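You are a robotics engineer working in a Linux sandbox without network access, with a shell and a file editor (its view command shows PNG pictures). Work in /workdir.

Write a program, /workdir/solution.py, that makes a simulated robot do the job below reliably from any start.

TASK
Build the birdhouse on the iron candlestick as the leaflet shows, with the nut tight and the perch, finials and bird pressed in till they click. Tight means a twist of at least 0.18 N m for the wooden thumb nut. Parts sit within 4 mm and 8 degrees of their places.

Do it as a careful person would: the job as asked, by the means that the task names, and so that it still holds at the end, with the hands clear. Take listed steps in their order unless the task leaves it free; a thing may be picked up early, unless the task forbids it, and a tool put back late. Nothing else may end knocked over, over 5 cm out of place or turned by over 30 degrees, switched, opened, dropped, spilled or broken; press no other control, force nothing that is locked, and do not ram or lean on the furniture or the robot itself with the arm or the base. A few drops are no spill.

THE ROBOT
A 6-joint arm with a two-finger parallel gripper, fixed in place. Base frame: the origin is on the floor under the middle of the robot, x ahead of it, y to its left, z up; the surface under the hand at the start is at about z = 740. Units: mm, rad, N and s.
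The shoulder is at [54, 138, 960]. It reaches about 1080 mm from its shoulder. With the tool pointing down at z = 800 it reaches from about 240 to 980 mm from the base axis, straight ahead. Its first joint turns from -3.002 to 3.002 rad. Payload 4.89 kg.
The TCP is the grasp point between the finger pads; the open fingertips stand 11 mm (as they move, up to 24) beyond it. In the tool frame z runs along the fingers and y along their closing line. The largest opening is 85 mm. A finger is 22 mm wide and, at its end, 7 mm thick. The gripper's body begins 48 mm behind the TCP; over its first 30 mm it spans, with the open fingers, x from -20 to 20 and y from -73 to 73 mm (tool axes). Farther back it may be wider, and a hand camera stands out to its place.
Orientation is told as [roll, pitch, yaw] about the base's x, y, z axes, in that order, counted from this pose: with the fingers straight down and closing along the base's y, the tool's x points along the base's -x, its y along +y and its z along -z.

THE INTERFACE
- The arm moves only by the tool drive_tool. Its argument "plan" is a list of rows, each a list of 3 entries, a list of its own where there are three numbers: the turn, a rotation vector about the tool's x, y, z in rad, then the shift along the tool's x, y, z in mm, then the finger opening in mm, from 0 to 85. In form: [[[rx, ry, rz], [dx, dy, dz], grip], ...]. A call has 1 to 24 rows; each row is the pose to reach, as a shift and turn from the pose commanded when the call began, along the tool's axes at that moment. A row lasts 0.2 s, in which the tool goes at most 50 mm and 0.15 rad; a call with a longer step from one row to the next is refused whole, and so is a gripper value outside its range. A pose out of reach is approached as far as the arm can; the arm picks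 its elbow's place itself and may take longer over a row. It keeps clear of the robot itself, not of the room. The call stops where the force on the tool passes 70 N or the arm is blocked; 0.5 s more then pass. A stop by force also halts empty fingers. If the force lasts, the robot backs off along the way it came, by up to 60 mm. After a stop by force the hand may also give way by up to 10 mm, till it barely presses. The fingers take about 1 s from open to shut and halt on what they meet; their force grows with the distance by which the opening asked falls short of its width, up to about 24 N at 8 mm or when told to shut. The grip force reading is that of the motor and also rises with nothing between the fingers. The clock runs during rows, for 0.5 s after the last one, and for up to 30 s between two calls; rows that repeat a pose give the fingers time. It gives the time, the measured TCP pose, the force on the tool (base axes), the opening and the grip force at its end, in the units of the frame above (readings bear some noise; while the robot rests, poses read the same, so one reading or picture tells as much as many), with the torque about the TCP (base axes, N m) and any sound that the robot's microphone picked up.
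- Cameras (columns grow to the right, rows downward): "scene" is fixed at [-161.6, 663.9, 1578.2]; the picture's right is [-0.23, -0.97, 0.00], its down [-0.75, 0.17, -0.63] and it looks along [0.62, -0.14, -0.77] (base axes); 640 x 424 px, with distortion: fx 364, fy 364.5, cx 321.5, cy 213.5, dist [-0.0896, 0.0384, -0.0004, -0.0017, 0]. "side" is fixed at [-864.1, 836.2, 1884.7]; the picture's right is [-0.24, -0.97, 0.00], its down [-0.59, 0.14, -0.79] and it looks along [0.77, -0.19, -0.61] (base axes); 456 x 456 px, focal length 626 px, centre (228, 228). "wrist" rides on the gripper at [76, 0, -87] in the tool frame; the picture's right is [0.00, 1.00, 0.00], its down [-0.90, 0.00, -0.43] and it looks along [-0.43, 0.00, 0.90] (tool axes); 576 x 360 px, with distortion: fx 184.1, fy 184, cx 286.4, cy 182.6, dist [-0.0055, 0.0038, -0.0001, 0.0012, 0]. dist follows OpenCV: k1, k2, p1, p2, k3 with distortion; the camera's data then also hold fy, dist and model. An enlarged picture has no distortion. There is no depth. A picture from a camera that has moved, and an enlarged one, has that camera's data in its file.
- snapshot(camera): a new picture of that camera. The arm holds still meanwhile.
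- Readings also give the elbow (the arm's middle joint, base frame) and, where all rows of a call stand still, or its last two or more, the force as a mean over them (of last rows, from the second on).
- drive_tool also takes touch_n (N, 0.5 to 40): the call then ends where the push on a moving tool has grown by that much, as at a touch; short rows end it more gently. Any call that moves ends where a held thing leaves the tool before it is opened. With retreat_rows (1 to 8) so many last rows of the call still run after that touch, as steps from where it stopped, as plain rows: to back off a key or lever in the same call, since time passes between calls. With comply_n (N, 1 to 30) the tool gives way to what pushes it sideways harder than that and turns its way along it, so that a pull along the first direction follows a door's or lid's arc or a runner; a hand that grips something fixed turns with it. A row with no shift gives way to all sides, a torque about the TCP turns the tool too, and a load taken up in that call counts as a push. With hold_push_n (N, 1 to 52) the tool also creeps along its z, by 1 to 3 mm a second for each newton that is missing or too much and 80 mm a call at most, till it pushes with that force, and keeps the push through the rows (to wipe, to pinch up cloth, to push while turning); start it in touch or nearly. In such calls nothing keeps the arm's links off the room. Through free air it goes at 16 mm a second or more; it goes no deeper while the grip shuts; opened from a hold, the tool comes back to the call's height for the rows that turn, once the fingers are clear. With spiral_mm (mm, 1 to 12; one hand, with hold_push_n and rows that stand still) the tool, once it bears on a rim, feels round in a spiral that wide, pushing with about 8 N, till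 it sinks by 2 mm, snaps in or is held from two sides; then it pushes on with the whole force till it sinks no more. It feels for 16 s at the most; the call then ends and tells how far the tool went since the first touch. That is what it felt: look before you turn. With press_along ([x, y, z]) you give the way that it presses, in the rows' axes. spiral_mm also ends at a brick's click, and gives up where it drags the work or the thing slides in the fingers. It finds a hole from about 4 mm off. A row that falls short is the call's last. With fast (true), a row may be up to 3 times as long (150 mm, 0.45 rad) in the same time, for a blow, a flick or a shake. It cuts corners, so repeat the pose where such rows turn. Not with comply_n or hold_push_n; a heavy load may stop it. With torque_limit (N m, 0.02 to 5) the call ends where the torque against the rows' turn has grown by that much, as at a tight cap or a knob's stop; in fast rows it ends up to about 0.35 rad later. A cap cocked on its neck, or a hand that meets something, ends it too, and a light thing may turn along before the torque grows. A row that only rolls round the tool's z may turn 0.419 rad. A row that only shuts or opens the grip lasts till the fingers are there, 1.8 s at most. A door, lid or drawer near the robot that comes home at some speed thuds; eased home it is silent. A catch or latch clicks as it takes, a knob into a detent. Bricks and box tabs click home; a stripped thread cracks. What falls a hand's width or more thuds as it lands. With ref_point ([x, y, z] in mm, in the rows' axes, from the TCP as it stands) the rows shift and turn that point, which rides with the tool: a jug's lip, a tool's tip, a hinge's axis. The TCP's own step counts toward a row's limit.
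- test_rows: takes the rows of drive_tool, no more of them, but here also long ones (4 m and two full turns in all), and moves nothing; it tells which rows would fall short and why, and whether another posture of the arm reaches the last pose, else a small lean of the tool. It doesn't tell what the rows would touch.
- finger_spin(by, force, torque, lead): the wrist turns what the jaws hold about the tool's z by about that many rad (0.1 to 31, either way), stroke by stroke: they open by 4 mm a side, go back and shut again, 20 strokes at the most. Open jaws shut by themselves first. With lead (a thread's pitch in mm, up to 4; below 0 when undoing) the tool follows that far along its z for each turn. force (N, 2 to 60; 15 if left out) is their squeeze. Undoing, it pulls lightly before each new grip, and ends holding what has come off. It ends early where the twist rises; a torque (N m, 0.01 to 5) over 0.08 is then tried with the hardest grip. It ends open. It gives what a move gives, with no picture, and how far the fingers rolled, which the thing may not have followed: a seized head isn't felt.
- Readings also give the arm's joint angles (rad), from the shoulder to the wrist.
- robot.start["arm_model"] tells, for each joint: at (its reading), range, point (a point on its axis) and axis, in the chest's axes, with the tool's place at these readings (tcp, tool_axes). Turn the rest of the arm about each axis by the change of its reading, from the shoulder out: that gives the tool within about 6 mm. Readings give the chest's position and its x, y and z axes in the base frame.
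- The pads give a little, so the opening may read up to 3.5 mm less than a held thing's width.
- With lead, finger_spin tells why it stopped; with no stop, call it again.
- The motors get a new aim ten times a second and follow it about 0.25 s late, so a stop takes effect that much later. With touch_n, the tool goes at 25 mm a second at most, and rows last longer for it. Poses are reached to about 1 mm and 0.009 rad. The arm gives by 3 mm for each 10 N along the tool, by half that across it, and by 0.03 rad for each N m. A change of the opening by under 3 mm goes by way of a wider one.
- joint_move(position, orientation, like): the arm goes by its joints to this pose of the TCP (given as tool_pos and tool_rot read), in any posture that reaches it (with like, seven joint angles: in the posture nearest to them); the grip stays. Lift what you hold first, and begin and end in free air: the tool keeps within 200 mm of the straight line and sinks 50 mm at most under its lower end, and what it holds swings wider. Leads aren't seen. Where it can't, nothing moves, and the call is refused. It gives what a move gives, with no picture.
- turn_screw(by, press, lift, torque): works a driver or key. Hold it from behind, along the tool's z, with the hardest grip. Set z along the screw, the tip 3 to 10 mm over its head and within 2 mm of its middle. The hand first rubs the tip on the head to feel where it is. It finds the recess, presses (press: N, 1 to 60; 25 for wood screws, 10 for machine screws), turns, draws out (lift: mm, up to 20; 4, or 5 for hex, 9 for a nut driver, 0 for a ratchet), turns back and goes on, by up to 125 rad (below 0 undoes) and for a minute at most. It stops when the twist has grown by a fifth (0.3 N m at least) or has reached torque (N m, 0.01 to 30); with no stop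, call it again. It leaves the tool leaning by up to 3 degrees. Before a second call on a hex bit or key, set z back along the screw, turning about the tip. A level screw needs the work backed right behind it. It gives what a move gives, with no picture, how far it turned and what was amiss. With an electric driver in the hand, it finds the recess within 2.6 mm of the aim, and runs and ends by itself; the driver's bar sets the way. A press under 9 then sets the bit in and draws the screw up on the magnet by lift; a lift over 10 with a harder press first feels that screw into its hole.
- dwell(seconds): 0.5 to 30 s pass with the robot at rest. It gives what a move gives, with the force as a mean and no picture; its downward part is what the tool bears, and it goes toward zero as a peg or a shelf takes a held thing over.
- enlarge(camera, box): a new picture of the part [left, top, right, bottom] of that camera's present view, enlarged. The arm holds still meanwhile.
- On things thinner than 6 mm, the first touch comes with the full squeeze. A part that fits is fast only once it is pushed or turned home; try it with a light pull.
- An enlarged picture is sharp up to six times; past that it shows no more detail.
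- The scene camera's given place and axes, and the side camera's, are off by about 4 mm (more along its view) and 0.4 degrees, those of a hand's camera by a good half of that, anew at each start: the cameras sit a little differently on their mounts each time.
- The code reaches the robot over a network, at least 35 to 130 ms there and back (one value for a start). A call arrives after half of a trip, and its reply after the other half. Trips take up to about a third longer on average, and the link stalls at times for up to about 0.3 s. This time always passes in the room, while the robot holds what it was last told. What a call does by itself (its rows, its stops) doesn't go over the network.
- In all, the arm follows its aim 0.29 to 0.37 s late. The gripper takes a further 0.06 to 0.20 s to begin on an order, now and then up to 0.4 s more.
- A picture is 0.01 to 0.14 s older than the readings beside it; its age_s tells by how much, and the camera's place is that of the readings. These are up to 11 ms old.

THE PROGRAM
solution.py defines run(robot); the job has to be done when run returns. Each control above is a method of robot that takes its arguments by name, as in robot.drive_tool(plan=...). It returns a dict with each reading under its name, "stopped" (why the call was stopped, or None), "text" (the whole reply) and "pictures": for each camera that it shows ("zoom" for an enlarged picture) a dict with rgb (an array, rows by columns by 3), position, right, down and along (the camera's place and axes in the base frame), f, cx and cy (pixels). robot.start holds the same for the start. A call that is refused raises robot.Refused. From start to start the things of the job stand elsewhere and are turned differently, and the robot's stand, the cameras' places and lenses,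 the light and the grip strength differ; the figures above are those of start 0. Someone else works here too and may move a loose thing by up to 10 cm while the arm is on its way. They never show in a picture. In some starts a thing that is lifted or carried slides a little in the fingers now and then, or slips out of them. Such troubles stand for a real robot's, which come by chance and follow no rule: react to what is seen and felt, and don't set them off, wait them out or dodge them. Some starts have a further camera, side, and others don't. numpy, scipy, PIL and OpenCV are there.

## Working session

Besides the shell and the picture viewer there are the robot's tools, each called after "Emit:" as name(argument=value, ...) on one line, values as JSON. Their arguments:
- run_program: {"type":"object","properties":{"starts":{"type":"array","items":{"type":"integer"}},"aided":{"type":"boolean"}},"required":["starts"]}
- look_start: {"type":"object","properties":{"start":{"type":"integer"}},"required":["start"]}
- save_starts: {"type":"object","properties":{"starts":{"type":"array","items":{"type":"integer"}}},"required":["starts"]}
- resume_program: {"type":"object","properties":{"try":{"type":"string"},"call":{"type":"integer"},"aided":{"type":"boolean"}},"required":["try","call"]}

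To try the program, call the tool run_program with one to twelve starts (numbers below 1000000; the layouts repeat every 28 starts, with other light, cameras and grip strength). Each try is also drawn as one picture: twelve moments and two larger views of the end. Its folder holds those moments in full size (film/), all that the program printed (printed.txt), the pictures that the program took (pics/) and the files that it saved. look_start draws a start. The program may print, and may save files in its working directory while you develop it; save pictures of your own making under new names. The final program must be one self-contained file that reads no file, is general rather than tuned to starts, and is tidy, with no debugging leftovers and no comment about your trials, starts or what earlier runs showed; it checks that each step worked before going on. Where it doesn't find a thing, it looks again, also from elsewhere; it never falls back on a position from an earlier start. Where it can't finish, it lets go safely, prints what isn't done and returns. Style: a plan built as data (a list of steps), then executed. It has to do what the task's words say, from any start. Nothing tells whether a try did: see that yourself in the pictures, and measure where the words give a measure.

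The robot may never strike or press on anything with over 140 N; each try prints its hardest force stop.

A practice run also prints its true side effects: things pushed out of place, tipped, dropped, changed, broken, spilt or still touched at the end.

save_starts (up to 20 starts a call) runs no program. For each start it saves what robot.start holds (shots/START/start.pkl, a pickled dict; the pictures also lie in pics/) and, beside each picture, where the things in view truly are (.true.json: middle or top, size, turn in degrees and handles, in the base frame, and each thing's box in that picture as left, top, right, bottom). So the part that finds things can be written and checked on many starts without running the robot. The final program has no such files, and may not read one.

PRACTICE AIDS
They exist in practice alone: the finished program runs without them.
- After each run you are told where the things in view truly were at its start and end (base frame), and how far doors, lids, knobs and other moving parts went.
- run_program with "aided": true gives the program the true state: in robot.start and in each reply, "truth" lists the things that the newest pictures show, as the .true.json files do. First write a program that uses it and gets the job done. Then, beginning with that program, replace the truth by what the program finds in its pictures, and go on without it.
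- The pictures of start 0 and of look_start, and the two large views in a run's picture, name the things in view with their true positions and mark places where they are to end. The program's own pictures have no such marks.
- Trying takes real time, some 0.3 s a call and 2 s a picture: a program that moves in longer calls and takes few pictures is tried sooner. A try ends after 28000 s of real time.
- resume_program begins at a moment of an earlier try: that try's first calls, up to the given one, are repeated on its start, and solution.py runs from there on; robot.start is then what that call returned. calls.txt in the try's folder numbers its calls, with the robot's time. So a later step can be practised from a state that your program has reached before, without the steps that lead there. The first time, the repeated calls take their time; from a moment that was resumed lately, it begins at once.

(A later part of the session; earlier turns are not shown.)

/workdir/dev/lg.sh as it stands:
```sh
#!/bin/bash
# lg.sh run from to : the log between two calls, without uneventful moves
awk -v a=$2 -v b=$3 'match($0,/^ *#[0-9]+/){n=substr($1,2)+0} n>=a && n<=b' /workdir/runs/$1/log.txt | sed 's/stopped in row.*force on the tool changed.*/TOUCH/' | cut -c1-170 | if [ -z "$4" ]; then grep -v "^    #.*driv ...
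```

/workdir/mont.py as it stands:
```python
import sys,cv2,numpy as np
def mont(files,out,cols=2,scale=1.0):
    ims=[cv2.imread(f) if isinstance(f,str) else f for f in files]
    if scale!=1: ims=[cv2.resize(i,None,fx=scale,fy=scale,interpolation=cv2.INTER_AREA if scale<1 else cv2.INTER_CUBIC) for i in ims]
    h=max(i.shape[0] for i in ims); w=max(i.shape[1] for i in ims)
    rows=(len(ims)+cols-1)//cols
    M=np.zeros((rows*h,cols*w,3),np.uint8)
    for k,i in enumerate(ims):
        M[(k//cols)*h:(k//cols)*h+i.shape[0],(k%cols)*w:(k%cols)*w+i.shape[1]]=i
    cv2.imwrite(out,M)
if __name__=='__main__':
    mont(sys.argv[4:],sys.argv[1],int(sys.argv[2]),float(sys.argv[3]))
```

View /workdir/runs/033_start114/film.png

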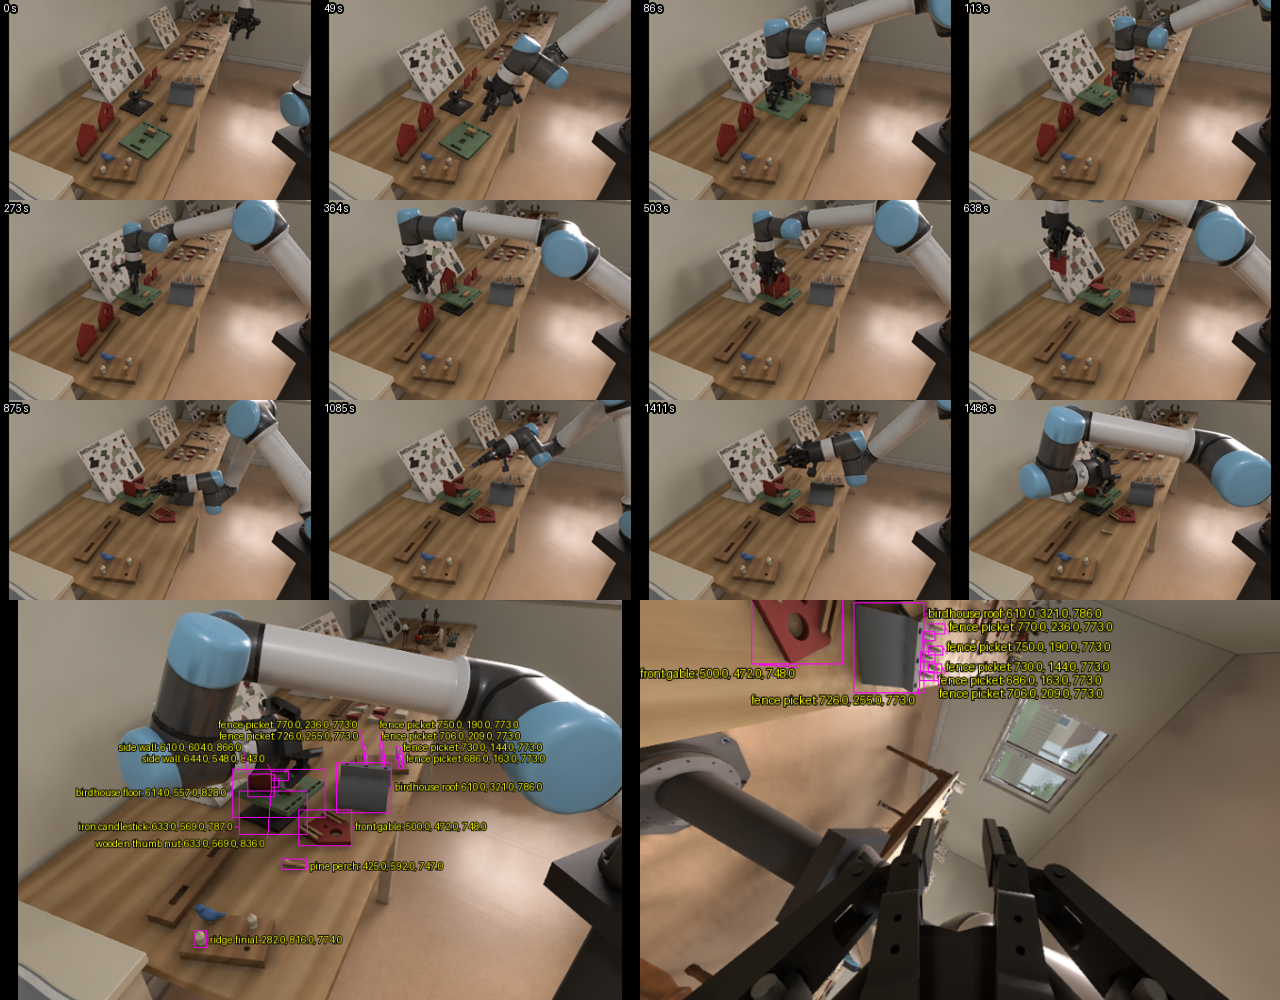

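```bash
cd /workdir && dev/lg.sh 033_start114 205 262 all | cut -c1-200; cd runs/033_start114 && python3 ../../mont.py ../../pics/m.png 3 1 v038* v039* v040* v041* v042* v043* ; grep -n "^ *2[2-5][0-9]" calls.txt | cut -c1-220 | head -40
```

```text
    #205 t469.8 drive 7  p[722.3, 371.3, 891.5] F[0.4, 0.6, -0.2] w5.8   
  v38 examine wall 1 ok 0.56 | -0.3 -1.3 0.6 / -1.0 0.7 0.0
  snug 0.54 of 0.78
    #209 t475.8 drive 8  p[704.8, 431.4, 893.0] F[-0.1, 0.4, -0.3] w5.8   
    #210 t478.1 drive 8  p[705.3, 431.2, 1079.6] F[-0.1, 0.1, -0.3] w5.8   
    #211 t483.7 drive 24  p[612.0, 602.8, 1079.3] F[-0.7, -0.1, -0.2] w5.8   
    #212 t484.8 drive 2  p[611.6, 601.6, 1050.1] F[-1.3, 0.8, -1.1] w5.8   
  v39 locate candlestick ok 0.61 0.61 | 0.2 -0.1 0.0 / -0.1 0.0 -0.1
    #215 t487.4 drive 1  p[612.5, 602.4, 1049.6] F[0.7, -0.3, 0.3] w5.8   
    #216 t488.5 drive 2  p[612.8, 602.1, 1003.9] F[0.8, 0.3, 0.0] w5.8   
  snug 0.66 of 0.54
  v40 refine candlestick ok 0.63 | -0.3 0.2 0.0 / 0.0 0.0 0.1
  lined up for floor
    #221 t492.1 drive 1  p[611.8, 602.8, 996.6] F[-0.6, -0.4, -0.5] w5.8   
    #222 t497.6 drive 24 {'touch_n': 5} p[611.0, 603.1, 949.0] F[0.0, 0.1, -0.2] w5.8   
    #223 t502.7 drive 24 {'touch_n': 5} p[611.0, 602.9, 910.5] F[-0.7, 0.7, 0.8] w5.8 TOUCH
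    #224 t504.2 drive 8 {'touch_n': 5} p[610.9, 603.1, 910.5] F[-0.3, -0.3, 1.3] w5.8 TOUCH
    #225 t507.9 drive 15  p[612.0, 603.2, 996.5] F[0.2, 0.9, -0.3] w5.8   
    #226 t508.9 drive 1  p[612.9, 601.1, 996.4] F[0.2, 0.0, 0.0] w5.8   
    #227 t513.1 drive 24 {'touch_n': 5} p[612.2, 601.2, 966.2] F[-0.8, 1.0, -0.5] w5.8 TOUCH
    #228 t514.6 drive 24 {'touch_n': 5} p[612.7, 601.7, 964.7] F[-0.3, 2.0, -1.0] w5.8 TOUCH
    #229 t520.1 drive 24 {'touch_n': 8} p[611.8, 602.1, 918.5] F[-2.9, 4.2, 2.5] w5.8   
    #230 t522.2 drive 8 {'touch_n': 8} p[611.8, 602.1, 910.7] F[-2.5, 1.8, 2.3] w5.8 TOUCH
    #231 t524.3 drive 8 {'touch_n': 12} p[612.3, 602.3, 910.7] F[-1.9, 2.3, 1.5] w5.8 TOUCH
    #232 t528.0 drive 15  p[613.1, 600.8, 996.3] F[0.1, -0.3, -1.0] w5.8   
    #233 t529.0 drive 1  p[611.6, 602.7, 996.2] F[-0.5, 0.3, -0.2] w5.8   
    #234 t534.5 drive 24 {'touch_n': 5} p[611.6, 602.6, 948.2] F[0.6, 0.4, 0.3] w5.8   
    #235 t539.6 drive 24 {'touch_n': 5} p[610.7, 603.5, 910.6] F[-0.9, 0.6, 1.6] w5.8 TOUCH
    #236 t541.0 drive 8 {'touch_n': 5} p[610.7, 603.5, 910.5] F[0.4, 0.6, 1.8] w5.8 TOUCH
    #237 t544.8 drive 15  p[612.2, 602.5, 996.5] F[-0.1, 0.5, -0.9] w5.8   
    #238 t545.7 drive 1  p[610.6, 601.0, 996.7] F[0.2, -0.2, 0.2] w5.8   
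    #239 t551.2 drive 24 {'touch_n': 5} p[609.6, 601.3, 949.9] F[0.2, 0.5, -0.8] w5.8   
    #240 t556.2 drive 24 {'touch_n': 5} p[610.1, 601.9, 910.7] F[0.1, 0.3, 1.0] w5.8 TOUCH
    #241 t557.6 drive 8 {'touch_n': 5} p[610.1, 601.9, 910.7] F[0.2, -0.1, 1.2] w5.8 TOUCH
    #242 t561.4 drive 15  p[610.5, 601.2, 996.1] F[0.6, 0.2, 0.8] w5.8   
    #243 t562.3 drive 1  p[613.2, 603.1, 996.1] F[0.0, 0.0, -0.1] w5.8   
    #244 t567.8 drive 24 {'touch_n': 5} p[612.6, 603.5, 949.5] F[-0.6, -1.0, -0.8] w5.8   
    #245 t572.9 drive 24 {'touch_n': 5} p[612.1, 603.7, 910.3] F[0.3, -0.2, -0.3] w5.8 TOUCH
    #246 t574.4 drive 8 {'touch_n': 5} p[612.2, 603.6, 910.3] F[-0.3, -0.4, 0.1] w5.8 TOUCH
    #247 t578.1 drive 15  p[613.4, 603.4, 996.0] F[-1.0, 0.2, 0.4] w5.8   
    #248 t579.0 drive 1  p[613.3, 603.2, 1006.2] F[1.0, 1.0, -0.5] w5.8   
  !! set Trouble the wall 1 does not go in
    #249 t580.2 drive 2  p[614.1, 603.3, 1046.1] F[-0.3, -0.9, -0.1] w5.8   
    #250 t581.7 drive 4  p[574.4, 559.8, 1046.0] F[-1.0, -0.5, 0.2] w5.8   
  v42 examine wall 1 ok 0.35 0.59 0.59 0.58 0.58 | -0.7 1.5 -2.8 / 1.1 -0.5 0.0
  snug 0.60 of 0.54
    #254 t586.2 drive 1  p[574.6, 560.1, 1052.8] F[-0.3, -0.2, -0.5] w5.8   
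    #255 t587.5 drive 3  p[609.2, 601.7, 1052.2] F[0.1, -0.4, -0.4] w5.8   
  v43 locate candlestick FAIL 0.25 0.25 | 0.0 0.0 0.0 / -0.0 -0.0 0.0
  v44 locate candlestick FAIL 0.25 0.25 | 0.0 0.0 0.0 / -0.0 -0.0 0.0
  v45 search candlestick FAIL  | 0.0 0.0 0.0 / -0.0 -0.0 0.0
    #258 t594.1 drive 3  p[610.9, 602.0, 1119.6] F[-0.3, -0.3, -0.5] w5.8   
    #259 t596.2 drive 7  p[618.2, 553.2, 1119.6] F[-0.6, -0.8, -0.4] w5.8   
  v46 search candlestick FAIL  | 0.0 0.0 0.0 / -0.0 -0.0 0.0
    #262 t604.1 drive 10  p[639.3, 489.3, 1118.9] F[0.8, 0.3, -0.5] w5.8   
220:220 490.9 s enlarge
221:221 492.1 s drive_tool
222:222 497.6 s drive_tool
223:223 502.7 s drive_tool
224:224 504.2 s drive_tool
225:225 507.9 s drive_tool
226:226 508.9 s drive_tool
227:227 513.1 s drive_tool
228:228 514.6 s drive_tool
229:229 520.1 s drive_tool
230:230 522.2 s drive_tool
231:231 524.3 s drive_tool
232:232 528.0 s drive_tool
233:233 529.0 s drive_tool
234:234 534.5 s drive_tool
235:235 539.6 s drive_tool
236:236 541.0 s drive_tool
237:237 544.8 s drive_tool
238:238 545.7 s drive_tool
239:239 551.2 s drive_tool
240:240 556.2 s drive_tool
241:241 557.6 s drive_tool
242:242 561.4 s drive_tool
243:243 562.3 s drive_tool
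244:244 567.8 s drive_tool
245:245 572.9 s drive_tool
246:246 574.4 s drive_tool
247:247 578.1 s drive_tool
248:248 579.0 s drive_tool
249:249 580.2 s drive_tool
250:250 581.7 s drive_tool
251:251 582.8 s dwell
252:252 582.9 s enlarge
253:253 583.0 s enlarge
254:254 586.2 s drive_tool
255:255 587.5 s drive_tool
256:256 588.6 s dwell
257:257 588.7 s enlarge
258:258 594.1 s drive_tool
259:259 596.2 s drive_tool
```

View /workdir/pics/m.png

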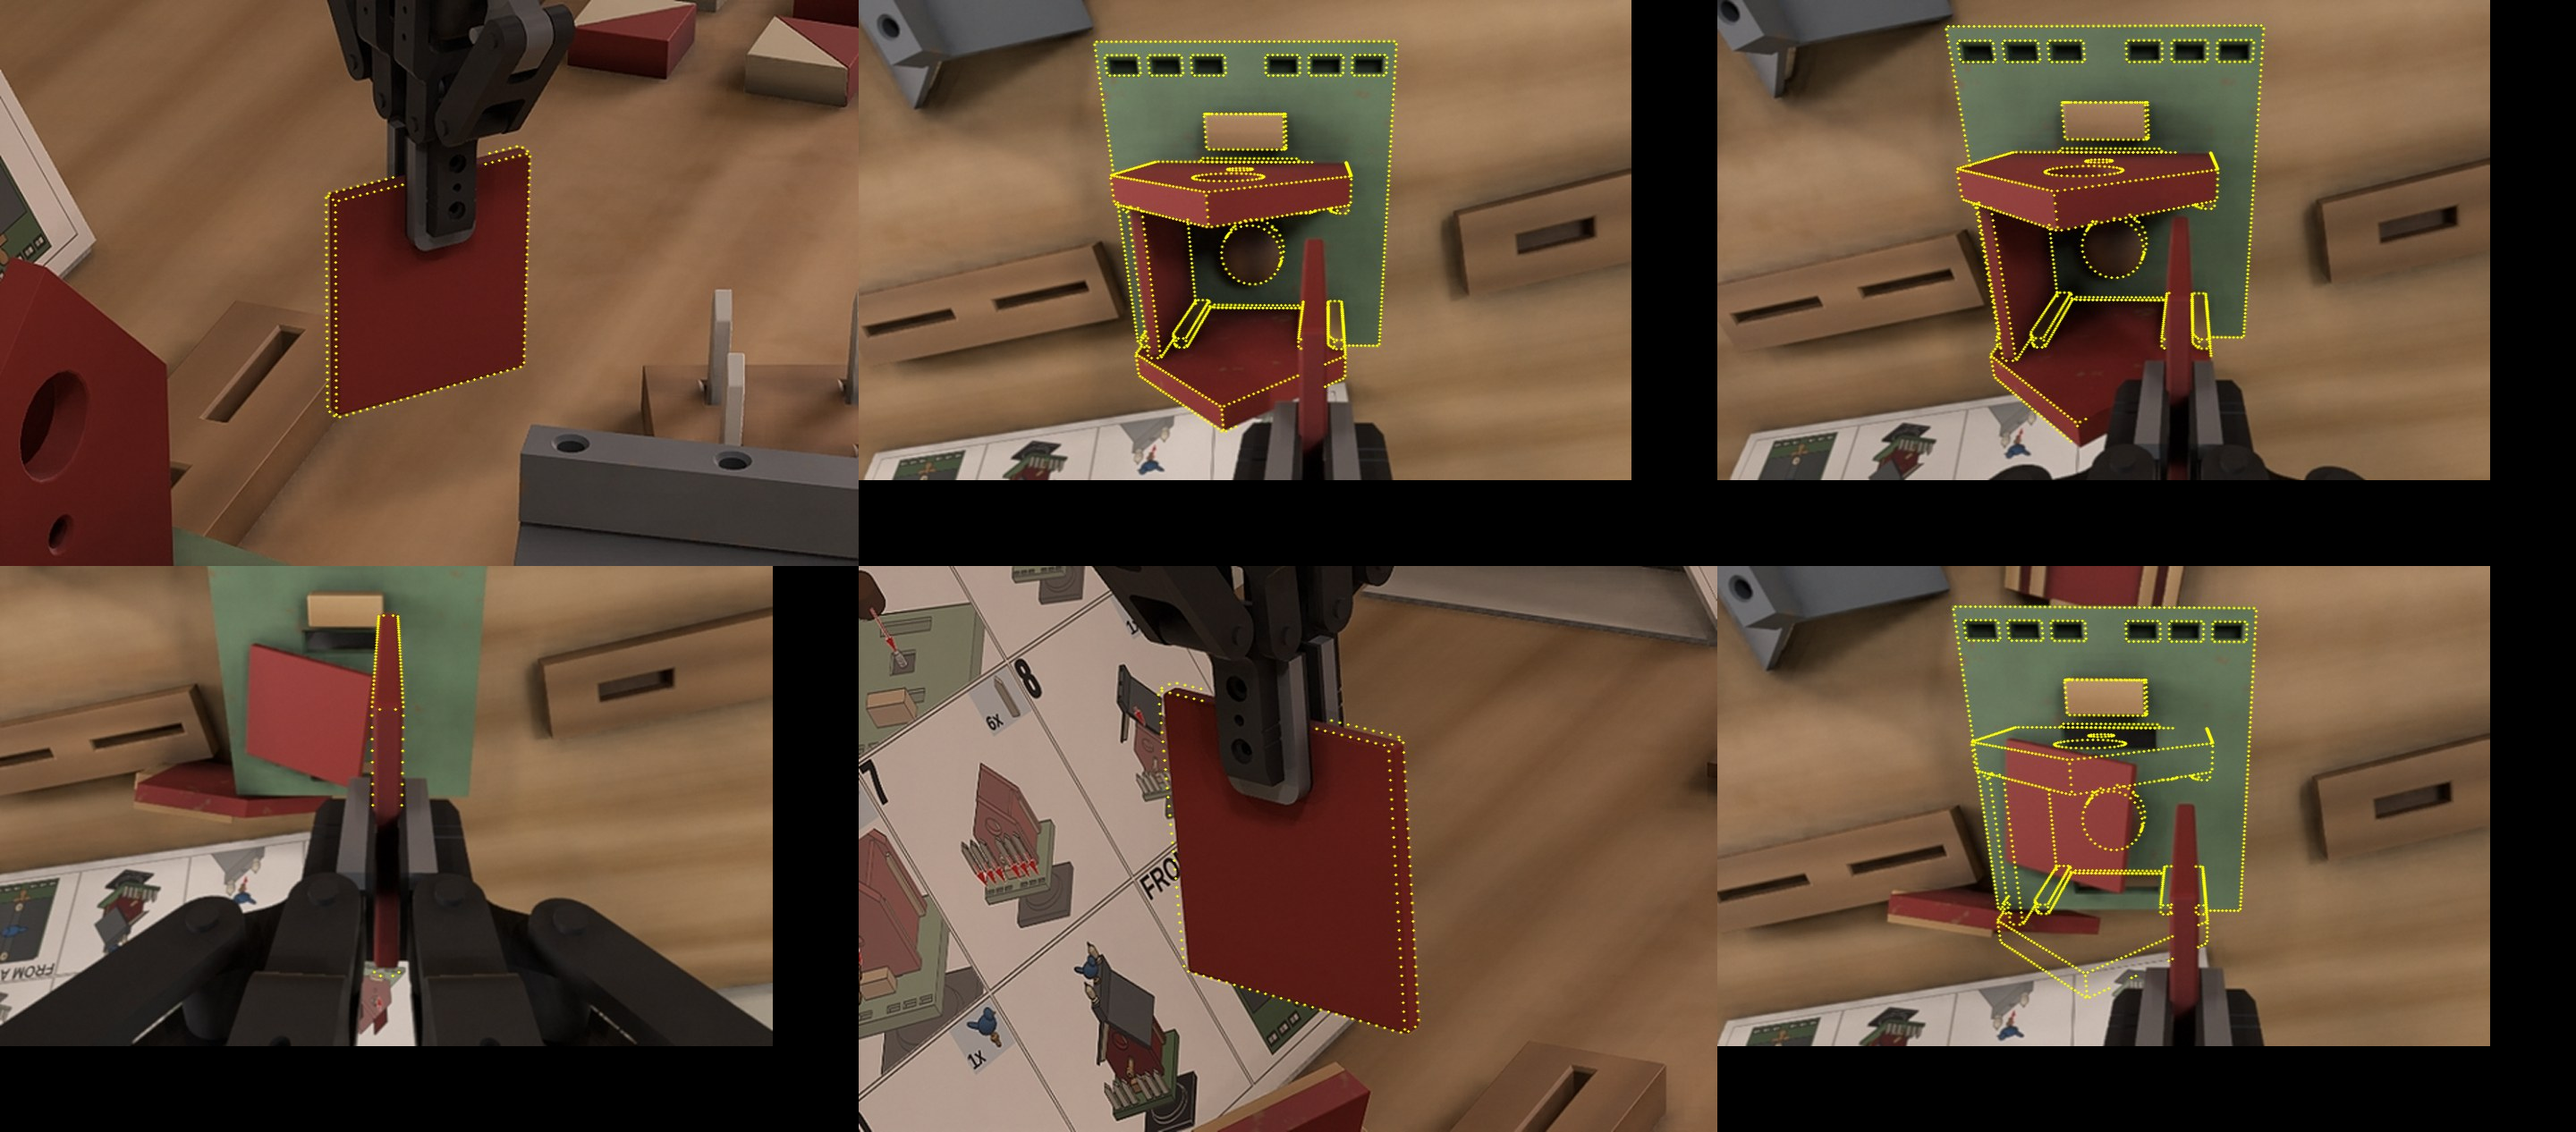

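```bash
cd /workdir && dev/lg.sh 033_start114 838 860 all | cut -c1-200; echo ------112; dev/lg.sh 033_start112 245 400 | cut -c1-170
```

```text
    #838 t1450.2 drive 1  p[563.8, 514.0, 871.8] F[0.3, -0.7, -0.1] w15.4   
    #839 t1451.1 drive 1  p[565.4, 514.3, 873.0] F[0.1, -0.5, 0.5] w15.4   
    #840 t1453.6 drive 9  p[538.8, 495.7, 869.3] F[-0.3, -0.7, -0.1] w15.4   
  !! click Trouble the perch does not click
    #841 t1455.5 drive 1  p[530.5, 488.3, 877.0] F[0.3, 0.1, 0.2] w15.4   
    #842 t1458.5 drive 11  p[529.7, 487.3, 1148.2] F[-0.3, 0.2, -0.4] w15.4   
    #843 t1464.0 drive 24  p[535.2, 600.9, 983.5] F[0.0, 0.4, 0.2] w15.4   
    #844 t1469.2 drive 22  p[408.3, 564.8, 1057.6] F[-0.1, 0.5, -0.3] w15.4   
    #845 t1472.1 drive 12  p[363.7, 564.2, 1135.0] F[1.5, 0.1, -0.9] w15.4   
    #846 t1473.0 drive 14  p[363.7, 564.2, 1134.8] F[-1.2, 0.9, -0.5] w15.4   
    #847 t1475.9 drive 11  p[384.7, 624.8, 815.6] F[0.4, 0.0, -0.5] w15.4   
    #848 t1478.7 drive 24 {'touch_n': 4} p[384.9, 626.3, 791.0] F[0.3, 1.2, -0.1] w15.4 TOUCH
    #849 t1480.0 drive 1  p[385.2, 625.2, 790.6] F[-1.2, -2.4, 4.6] w31.8   
    #850 t1481.5 drive 4  p[349.6, 642.5, 818.6] F[0.4, -0.3, -0.4] w31.8   
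    #851 t1483.9 drive 14  p[337.4, 621.2, 1009.8] F[-0.2, -0.8, 0.3] w31.8   
    #852 t1485.3 drive 23  p[331.5, 590.2, 1084.3] F[0.0, 0.3, 0.3] w31.8   
    #853 t1486.3 drive 2 {'touch_n': 10} p[331.5, 590.2, 1084.2] F[0.0, 0.6, 0.2] w31.8   
------112
  v45 examine perch ok 0.69 | -0.1 -0.4 0.8 / -0.2 0.2 0.2
  snug 0.97 of 0.76
  v46 locate candlestick ok 0.58 0.58 | -0.7 -0.6 0.0 / 0.1 0.1 0.3
  snug 0.58 of 0.97
  v48 examine perch ok 0.80 | -0.8 0.3 -1.6 / -2.1 2.5 0.5
  snug 0.83 of 0.97
  v49 locate candlestick ok 0.60 0.60 | -0.0 -0.2 -0.1 / 0.1 0.1 0.1
  snug 0.83 of 0.83
  v50 refine candlestick ok 0.54 | 0.3 1.0 0.0 / 0.1 0.1 -0.6
  v51 refine front gable ok 0.74 | -0.3 1.0 0.4 / 0.6 0.2 -0.5
  lined up for front gable
    #290 t584.8 drive 18 {'touch_n': 5} p[399.2, 405.8, 891.5] F[-2.4, -4.0, -0.1] w15.6   
  left 20.8 0.6 3.1 / 0.4 1.4 0.1
    #291 t587.6 drive 11  p[402.1, 409.8, 898.0] F[-3.4, -5.2, 0.7] w15.6   
    #292 t589.0 drive 4  p[402.8, 411.8, 899.4] F[-3.8, -7.1, 0.9] w15.6   
    #293 t591.3 drive 8  p[401.6, 410.1, 895.0] F[-1.4, -2.2, 0.4] w15.6   
    #294 t592.1 drive 1  p[401.8, 410.2, 894.1] F[-2.1, -2.5, 0.7] w15.6   
    #295 t593.0 drive 1  p[402.0, 411.4, 894.7] F[-3.1, -5.0, 0.3] w15.6   
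  !! click Trouble the perch does not click
  v53 examine perch ok 0.78 | -0.0 -0.3 0.1 / -0.5 -0.0 -0.6
  snug 0.85 of 0.83
  v54 locate candlestick ok 0.65 0.65 | -0.6 1.5 -0.0 / 0.0 0.0 0.6
  snug 0.81 of 0.85
  v55 refine candlestick ok 0.65 | 0.4 0.9 -0.1 / 0.1 -0.0 -0.5
  v56 refine front gable ok 0.79 | 0.1 0.1 0.2 / -0.4 -0.2 0.4
  lined up for front gable
    #320 t626.7 drive 18 {'touch_n': 5} p[399.2, 407.9, 893.0] F[-0.5, -1.8, 1.6] w15.6   
  left 22.4 1.8 3.9 / -0.0 0.7 -0.7
    #325 t632.8 drive 1  p[404.1, 417.7, 897.9] F[-2.2, -2.3, 0.1] w15.6   
    #326 t633.7 drive 1  p[404.7, 418.5, 897.7] F[-2.6, -3.3, 2.2] w15.6   
    #327 t634.5 drive 1  p[405.2, 419.0, 897.8] F[-2.4, -3.7, 2.5] w15.6   
    #330 t637.7 drive 1  p[405.3, 418.0, 899.2] F[-1.0, -3.3, 2.3] w15.6   
    #331 t638.5 drive 1  p[405.4, 418.8, 899.3] F[-1.1, -4.7, 1.8] w15.6   
    #332 t639.4 drive 1  p[405.8, 419.8, 899.4] F[-2.5, -4.5, 2.2] w15.6   
    #338 t646.3 drive 1  p[404.0, 417.0, 895.8] F[-2.1, -1.3, -0.3] w15.6   
    #339 t647.1 drive 1  p[404.2, 417.3, 895.4] F[-1.5, -2.8, 1.3] w15.6   
  !! click Trouble the perch does not click
  v58 examine perch ok 0.75 | 0.2 0.9 -0.1 / 1.8 -0.7 -0.2
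  snug 0.76 of 0.85
  v59 locate tray ok 0.77 0.77 | -0.0 0.2 0.1 / -0.0 0.0 -0.0
  snug 0.88 of 0.76
  v60 refine tray FAIL 0.15 | 0.0 0.0 0.0 / 0.0 0.0 0.0
  lined up for tray
    #361 t683.1 drive 19 {'touch_n': 5} p[108.3, 709.1, 811.0] F[0.0, -0.7, 1.0] w15.6 TOUCH
  left 0.2 -0.5 0.5 / -0.1 -0.1 0.4
  v61 check perch ok 0.88 0.88 | 0.3 -0.1 -0.1 / -0.4 0.2 -0.0
  check True 0.4 0.4
PICK perch -> front gable cost 1.6 off 30 lean -0 w16 play 0 real 1588
  v62 locate tray ok 0.65 0.66 | 0.3 -0.6 -0.1 / 0.0 0.0 0.2
    #371 t693.0 drive 5 {'touch_n': 6} p[110.3, 708.2, 809.0] F[-0.2, 0.0, -0.7] w31.9   
  v63 pick perch ok 0.96 | -0.2 0.9 0.0 / 0.3 -0.3 0.0
  v65 examine perch ok 0.72 | -0.0 0.2 0.3 / 0.4 0.4 0.5
  snug 0.98 of 0.76
  v66 locate candlestick ok 0.59 0.59 | -0.1 -0.6 0.0 / -0.0 0.0 0.3
  snug 0.98 of 0.98
  v67 refine candlestick ok 0.59 | 0.5 1.0 0.1 / 0.1 0.0 -0.4
  v68 refine front gable ok 0.88 | 0.0 -0.2 0.1 / -0.1 -0.1 -0.1
  lined up for front gable
    #400 t733.0 drive 13 {'touch_n': 5} p[401.3, 410.6, 871.4] F[-0.2, -0.8, -0.7] w15.5   
  left -0.2 -0.6 2.6 / 0.1 0.2 0.2
```

```bash
cd /workdir && dev/lg.sh 033_start93 95 700 | grep -v "^    #" | cut -c1-150 | head -120; dev/lg.sh 033_start93 1085 1120 | cut -c1-150; cat dev/log.py | head -150
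```

```text
  v13 check nut ok 0.83 0.83 | 0.1 0.0 -0.7 / 0.0 0.0 -0.0
  check True 0.7 0.0
STEP 2 call 98
DRAG gable rack [-30. -29.  -0.] off 30
  v14 locate gable rack ok 0.72 0.72 | -0.4 -0.1 0.3 / 0.0 0.0 0.0
  v15 locate gable rack ok 0.39 | 0.5 0.4 0.1 / -0.0 0.0 -0.2
PICK back gable -> floor cost 3.3 off 45 lean 0 w12 play 0 real 859
  v16 locate gable rack FAIL 0.22 | 0.0 0.0 0.0 / 0.0 0.0 -0.0
  v17 locate gable rack ok 0.22 0.59 | 0.6 3.2 -0.1 / -0.0 -0.0 -1.8
  v18 pick back gable ok 0.84 | -0.1 -0.4 -0.1 / -0.2 -0.1 -0.0
  !! travel Trouble the back gable slipped out
RECOVER back gable 296.2 948.7 918.7 / 0.0 0.0 -47.8
  v22 pin_down back gable ok 0.71 0.71 0.38 0.30 | -0.4 -1.0 -0.4 / 0.1 -0.0 0.1
  v26 settle back gable FAIL  | 0.0 0.0 0.0 / -0.0 -0.0 0.0
  v30 pin_down gable rack ok 0.57 0.58 | -1.3 0.3 -0.2 / 0.0 0.0 -0.1
RECOVERED found back gable at [ 354. 1037.  755.] up [-0.11 -0.98 -0.19] in None
PICK back gable -> None cost 6.8 off 34 lean 6 w50 play 0 real 993
  v31 locate back gable ok 0.77 0.77 | 0.5 -0.0 -0.2 / 0.2 0.3 0.1
  v32 pick back gable ok 0.54 | -0.1 0.1 -0.2 / 0.2 -0.3 0.1
  v34 examine back gable ok 0.47 0.91 0.91 0.91 0.90 | -0.3 0.8 -1.5 / -6.1 0.0 0.2
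  snug 0.90 of 0.91
  snug 0.81 of 0.90
  lined up for None
  left 0.6 -0.1 0.1 / -0.1 0.3 -0.3
RECOVER back gable 376.0 616.0 826.7 / -52.0 -126.4 -22.1
  v38 pin_down back gable ok 0.64 0.64 0.41 0.30 | 1.0 -0.2 -1.0 / -0.0 0.2 0.0
  v42 settle back gable ok 0.63 | -0.0 -0.0 -0.1 / 0.0 0.2 0.0
RECOVERED found back gable at [350. 647. 787.] up [ 0.71  0.   -0.71] in None
PICK back gable -> floor cost 7.5 off 67 lean -0 w12 play 0 real 1215
  v43 locate back gable ok 0.78 0.78 | 0.0 0.3 0.1 / 0.1 -0.0 -0.1
  v44 pick back gable ok 0.77 | -0.2 -0.1 -0.1 / 0.0 -0.2 0.0
  !! travel Trouble the back gable slipped out
RECOVER back gable 373.5 619.0 1056.4 / -51.9 -126.4 -21.5
  v48 pin_down back gable FAIL 0.45 0.45 0.44 | 0.0 0.0 0.0 / -0.0 -0.0 -0.0
  v52 pin_down back gable FAIL  | 0.0 0.0 0.0 / -0.0 0.0 0.0
  v56 pin_down back gable FAIL 0.44 0.40 | 0.0 0.0 0.0 / -0.0 0.0 0.0
  v60 pin_down back gable ok 0.63 0.44 | -0.1 -0.1 0.3 / 0.2 0.4 180.0
  v64 settle back gable ok 0.66 | 0.2 -0.1 -0.4 / 0.0 0.3 0.0
RECOVERED found back gable at [292. 702. 787.] up [ 0.71  0.   -0.71] in None
PICK back gable -> None cost 5.4 off 15 lean 0 w12 play 0 real 2087
  v65 locate back gable ok 0.68 0.68 | -0.5 0.4 -0.3 / -0.1 0.0 0.1
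  v66 pick back gable ok 0.75 | -0.2 -0.2 -0.1 / 0.0 0.0 0.0
  v68 examine back gable ok 0.21 0.77 0.76 0.76 0.76 | -13.0 0.1 5.6 / -0.0 -2.3 -0.0
  snug 0.76 of 0.90
  snug 0.75 of 0.76
  lined up for None
  left 0.3 0.1 0.4 / 0.2 0.2 0.0
RECOVER back gable 322.6 671.1 792.4 / 100.8 -41.6 101.1
  v72 pin_down back gable ok 0.63 0.61 | 0.0 -0.4 0.1 / -0.1 0.3 0.1
  v76 settle back gable ok 0.60 | -0.3 -0.0 -0.3 / 0.0 -0.1 -0.1
RECOVERED found back gable at [361. 630. 792.] up [ 1. -0. -0.] in None
PICK back gable -> floor cost 2.6 off 60 lean 0 w12 play 0 real 2223
  v77 locate back gable ok 0.86 0.86 | -0.1 0.5 0.3 / 0.1 -0.0 0.0
  v78 pick back gable ok 0.87 | -0.0 -0.4 -0.2 / -0.0 -0.2 0.0
  !! travel Trouble the back gable slipped out
RECOVER back gable 283.6 626.0 969.8 / 98.4 -39.3 143.5
  v82 pin_down back gable ok 0.57 0.57 0.28 | -0.8 -0.2 -0.2 / 0.0 0.0 -0.2
  v86 settle back gable ok 0.56 | 0.1 -0.2 0.2 / -0.3 -0.1 0.1
  v90 pin_down roof ok 0.73 0.73 | -0.6 0.1 0.2 / 0.0 -0.0 -0.2
RECOVERED found back gable at [510. 555. 787.] up [-0.71 -0.   -0.71] in None
PICK back gable -> None cost 4.9 off 68 lean 45 w23 play 0 real 2388
  v91 locate back gable ok 0.75 0.75 | 0.6 0.2 -0.3 / 0.5 0.0 0.5
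  v92 pick back gable ok 0.83 | -0.4 -0.6 -0.1 / -0.2 0.1 0.3
  v94 examine back gable ok 0.69 | -0.1 -1.1 -0.5 / -1.1 -0.1 0.0
  snug 0.74 of 0.76
  snug 0.74 of 0.74
  lined up for None
  left 0.1 -0.1 -0.2 / -0.2 0.2 -0.1
RECOVER back gable 321.7 671.1 746.0 / 84.6 35.3 35.3
  v98 pin_down back gable ok 0.69 0.57 0.37 | -0.2 0.4 -0.7 / -0.0 0.2 0.4
  v102 settle back gable ok 0.66 | -0.0 0.3 0.0 / 0.4 0.1 0.1
RECOVERED found back gable at [361. 632. 749.] up [0. 1. 0.] in None
PICK back gable -> floor cost 5.0 off 32 lean 0 w23 play 0 real 2547
  v103 locate back gable ok 0.85 0.85 | -0.1 -0.3 0.9 / -0.0 0.1 0.0
  v104 pick back gable ok 0.79 | 0.1 -0.0 0.1 / 0.7 0.2 0.9
  v106 examine back gable ok 0.73 | -0.1 0.5 -0.0 / -0.7 -0.2 -1.4
  snug 0.72 of 0.74
  v107 locate candlestick ok 0.77 0.77 | -0.2 -0.1 0.4 / 0.0 0.0 -0.1
  snug 0.14 of 0.72
  v109 examine back gable ok 0.40 0.67 0.67 0.66 0.66 | -0.5 -1.3 -3.9 / 3.3 0.8 -1.0
  snug 0.63 of 0.72
  v110 locate candlestick ok 0.78 0.78 | 0.1 -0.4 -0.0 / 0.0 -0.0 0.1
  snug 0.62 of 0.63
  v111 refine candlestick ok 0.74 | 0.1 0.1 0.0 / 0.0 -0.0 -0.0
  lined up for floor
  left 0.0 -0.6 0.1 / -0.2 0.1 -0.1
    #1087 t2138.9 drive 23 {'touch_n': 5} p[528.7, 718.8, 981.4] F[-0.1, 0.9, 0.9] w19.0 TOUCH
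  left 0.0 0.7 -0.8 / 0.1 -0.2 0.2
  v190 check roof ok 0.72 0.72 | 0.1 0.9 -0.8 / -0.0 -0.2 0.1
  check True 1.2 0.2
STEP 14 call 1091
PICK finial 1 -> roof cost 0.7 off 12 lean 0 w17 play 0 real 3571
  v191 locate tray ok 0.83 0.83 | 0.2 -0.1 -0.1 / -0.0 -0.0 -0.1
    #1097 t2152.2 drive 5 {'touch_n': 6} p[183.6, 795.1, 795.0] F[0.9, 0.2, -0.2] w33.1   
  v192 pick finial 1 ok 0.87 | -0.3 0.4 0.0 / -0.1 -0.1 0.0
  !! travel Trouble the finial 1 slipped out
RECOVER finial 1 184.2 797.6 825.2 / 0.1 -0.1 -42.0


# ---- dev logging
import traceback as _tb, sys as _sys
_LOG = open('log.txt', 'w'); _CALLS = [0]; _CAP = [3600]; _T0 = _time.time()
def log(*a): print(*a, file=_LOG, flush=True)
class Spy:
    def __init__(s, r): s.r, s.start, s.Refused = r, r.start, r.Refused
    def __getattr__(s, n):
        def call(**k):
            if _time.time() - _T0 > _CAP[0]: raise SystemError('real time cap')
            d = getattr(s.r, n)(**k); _CALLS[0] += 1
            if n not in ('enlarge', 'dwell') or d.get('heard'):
                o = {a: b for a, b in k.items() if a != 'plan'}
                log(f"    #{_CALLS[0]} t{d['time_s']} {n[:5]} {len(k.get('plan', []))} {o or ''} p{d['tool_pos']} F{d['force']} w{d['grip_width']}", (d['stopped'] or '')[:60], d.get('heard') or '', d['text'][-330:] if 'spiral_mm' in k else '')
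            return d
        return call
def _pp(P): return ' '.join('%.1f' % v for v in P.p) + ' / ' + ' '.join('%.1f' % v for v in np.degrees(P.rotvec()))
def _wrap(cls, name, before=None, after=None):
    f = getattr(cls, name)
    def g(self, *a, **k):
        c = before(self, *a, **k) if before else None
        try: r = f(self, *a, **k)
        except Trouble as e:
            if not getattr(e, 'told', 0): e.told = 1; log('  !!', name, type(e).__name__, e); print(f'#{_CALLS[0]}', name, type(e).__name__, e)
            raise
        if after: after(self, r, c, *a, **k)
        return r
    setattr(cls, name, g)
_LAST = {}
def _m(self, r, c, things, views, *a, **k): _LAST['views'] = views
_wrap(Builder, 'match', after=_m)
def _ab(self, things, matches, least=FAIR): return things[0].pose
def _aa(self, r, c, things, matches, least=FAIR):
    for v in _LAST.get('views', []):
        if v.rgb.shape[1] < 1000: show(v, things, self.scene.others(*things), _sys._getframe(2).f_code.co_name + '_' + things[0].name + ('' if r else '_FAIL'))
    log(f'  v{_N[0]} {_sys._getframe(2).f_code.co_name} {things[0].name}', 'ok' if r else 'FAIL', ' '.join('%.2f' % m[0] for m in matches[:1] + sorted(matches[1:], key=lambda m: -m[0])[:4]), '|', _pp(c.inverse() @ things[0].pose))
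_wrap(Builder, 'adopt', _ab, _aa)
_VIEWS = []
def _la(self, r, c, *a, **k):
    _pk.dump((r.rgb, r.focal, r.centre, (r.camera.p, r.camera.R), (r.hand.pose.p, r.hand.pose.R), self.arm.opening, _state(self)), open(f'w{_CALLS[0]:04d}.pkl', 'wb'))
def _state(b):
    t = lambda P: (P.p, P.R)
    return dict(W={n: t(x.pose) for n, x in b.scene.things.items()}, spots={n: s and (s.base, t(s.pose), s.depth, s.play) for n, s in b.scene.spots.items()}, table=b.scene.table, mount=t(b.arm.mount), aim=t(b.arm.aim), grip=b.arm.grip,
                held=b.held and b.held.name, lost=b.lost and b.lost.name, grasp=b.grasp and (t(b.grasp.tool), b.grasp.width, b.grasp.cost, b.grasp.tippy), snug=b.snug, shifts=b.shifts, fixed=t(b.arm.fixed), built={PLAN.index(s): x.name for s, x in b.built.items()}, bearing=b.bearing, area=b.scene.area)
def restore(b, st):
    shapes = {n: s for g in GROUPS for n, s, p in g}
    b.scene.things = {n: Thing(n, shapes[n], Pose(*p)) for n, p in st['W'].items()}
    b.scene.spots = {n: Spot(s[0], Pose(*s[1]), *s[2:]) for n, s in st['spots'].items() if s}
    b.scene.table, b.arm.mount, b.arm.aim, b.arm.grip, b.bearing, b.scene.area = st['table'], Pose(*st['mount']), Pose(*st['aim']), st['grip'], st['bearing'], st['area']
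    T = b.scene.things
    b.snug, b.shifts = st.get('snug', 0.5), st.get('shifts', collections.Counter())
    if 'fixed' in st: b.arm.fixed = Pose(*st['fixed'])
    b.held, b.lost, b.grasp, b.built = T.get(st['held']), T.get(st['lost']), st['grasp'] and Grasp(Pose(*st['grasp'][0]), *st['grasp'][1:]), {PLAN[i]: T[n] for i, n in st['built'].items()}
_wrap(Builder, 'look', after=_la); _wrap(Builder, 'overview', after=_la)
def _sv(self, r, c): cv2.imwrite('survey.jpg', overlay(r, self.scene.others(), s=1)[::-1, ::-1])
_wrap(Builder, 'survey', after=_sv)
_wrap(Builder, 'calibrate', after=lambda self, r, c, *a: log('  mount', _pp(CAMERA_MOUNT.inverse() @ self.arm.mount), 'table %.1f' % self.scene.table, 'fixed', _pp(_LAST['fixed'].inverse() @ self.arm.fixed)))
def _pb(self, part, move):
    z, y = (part.pose @ move.stance.same @ move.grasp.tool).R[:, 2], (part.pose @ move.stance.same @ move.grasp.tool).R[:, 1]
    log(f'PICK {part.name} -> {move.spot.base if move.spot else 'ROUGH'} cost {move.cost:.1f} off {math.degrees(math.acos(min(1, -z[2]))):.0f} lean {math.degrees(math.asin(y[2])):.0f} w{move.grasp.width:.0f} play {move.stance.lean.angle():.0f} real {_time.time() - _T0:.0f}')
_wrap(Builder, 'pick', _pb)
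for _n in ('screw', 'travel', 'examine', 'locate', 'choose_move', 'lay_down', 'look_round'): _wrap(Builder, _n)
_ta = take_aim
def take_aim(view, things):
    q = _ta(view, things); log('  aim %.2f' % q); return q
def _ra(self, r, c, goal):
    sp = self.scene.spots.get(c.name); t = f"found {c.name} at {c.middle().round()} up {c.pose.R[2].round(2)} in {sp and sp.base}"; log('RECOVERED', t); print(f'#{_CALLS[0]}', t)
_wrap(Builder, 'recover', before=lambda self, goal: (log('RECOVER', self.lost.name, _pp(self.lost.pose)), self.lost)[1], after=_ra)
_wrap(Builder, 'drag', before=lambda self, t, tool, way: (log('DRAG', t.name, way.round(), 'off %.0f' % math.degrees(math.acos(min(1, -tool.R[2, 2])))), print(f'#{_CALLS[0]} drag', t.name, way[:2].round())))
_wrap(Builder, 'snugness', after=lambda self, r, c, view: log('  snug %.2f of %.2f' % (r, self.snug)))
def _sl(self, r, c, points, margin=12.0, camera='wrist'):
    if camera == 'scene': _pk.dump((r.rgb, r.focal, r.centre, (r.camera.p, r.camera.R), (r.hand.pose.p, r.hand.pose.R), self.opening, _state(_B[0])), open(f's{_CALLS[0]:04d}.pkl', 'wb'))
_B = []
_wrap(Builder, '__init__', after=lambda self, *a: (_B.clear(), _B.append(self), _LAST.update(fixed=self.arm.fixed)))
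_wrap(Arm, 'look', after=_sl)
_wrap(Builder, 'line_up', after=lambda self, r, c, *a: log('  lined up for', r[0].base))
_wrap(Builder, 'check', after=lambda self, r, c, part, spot: log('  check', r, '%.1f %.1f' % misplacement(part, self.scene.pose_of(spot))))
for _n in ('set', 'click'): _wrap(Builder, _n, after=lambda self, r, c, spot, goal, *a: log('  left', _pp(goal.inverse() @ self.held.pose)))
_go = Builder.go
def _g(self, *a, **k):
    try: return _go(self, *a, **k)
    except Trouble as e:
        _pk.dump(_state(self), open(f'drop_{_CALLS[0]}.pkl', 'wb')); raise
Builder.go = _g
def _db(self, step): _pk.dump(_state(self), open(f'step{PLAN.index(step):02d}_{_CALLS[0]}.pkl', 'wb')); log('STEP', PLAN.index(step), 'call', _CALLS[0])
_wrap(Builder, 'do', _db)
_run = run
def run(robot):
    try: _run(Spy(robot))
    except Exception: print(_tb.format_exc()[-700:])
    print('calls', _CALLS[0], 'real %.0f' % (_time.time() - _T0))
```

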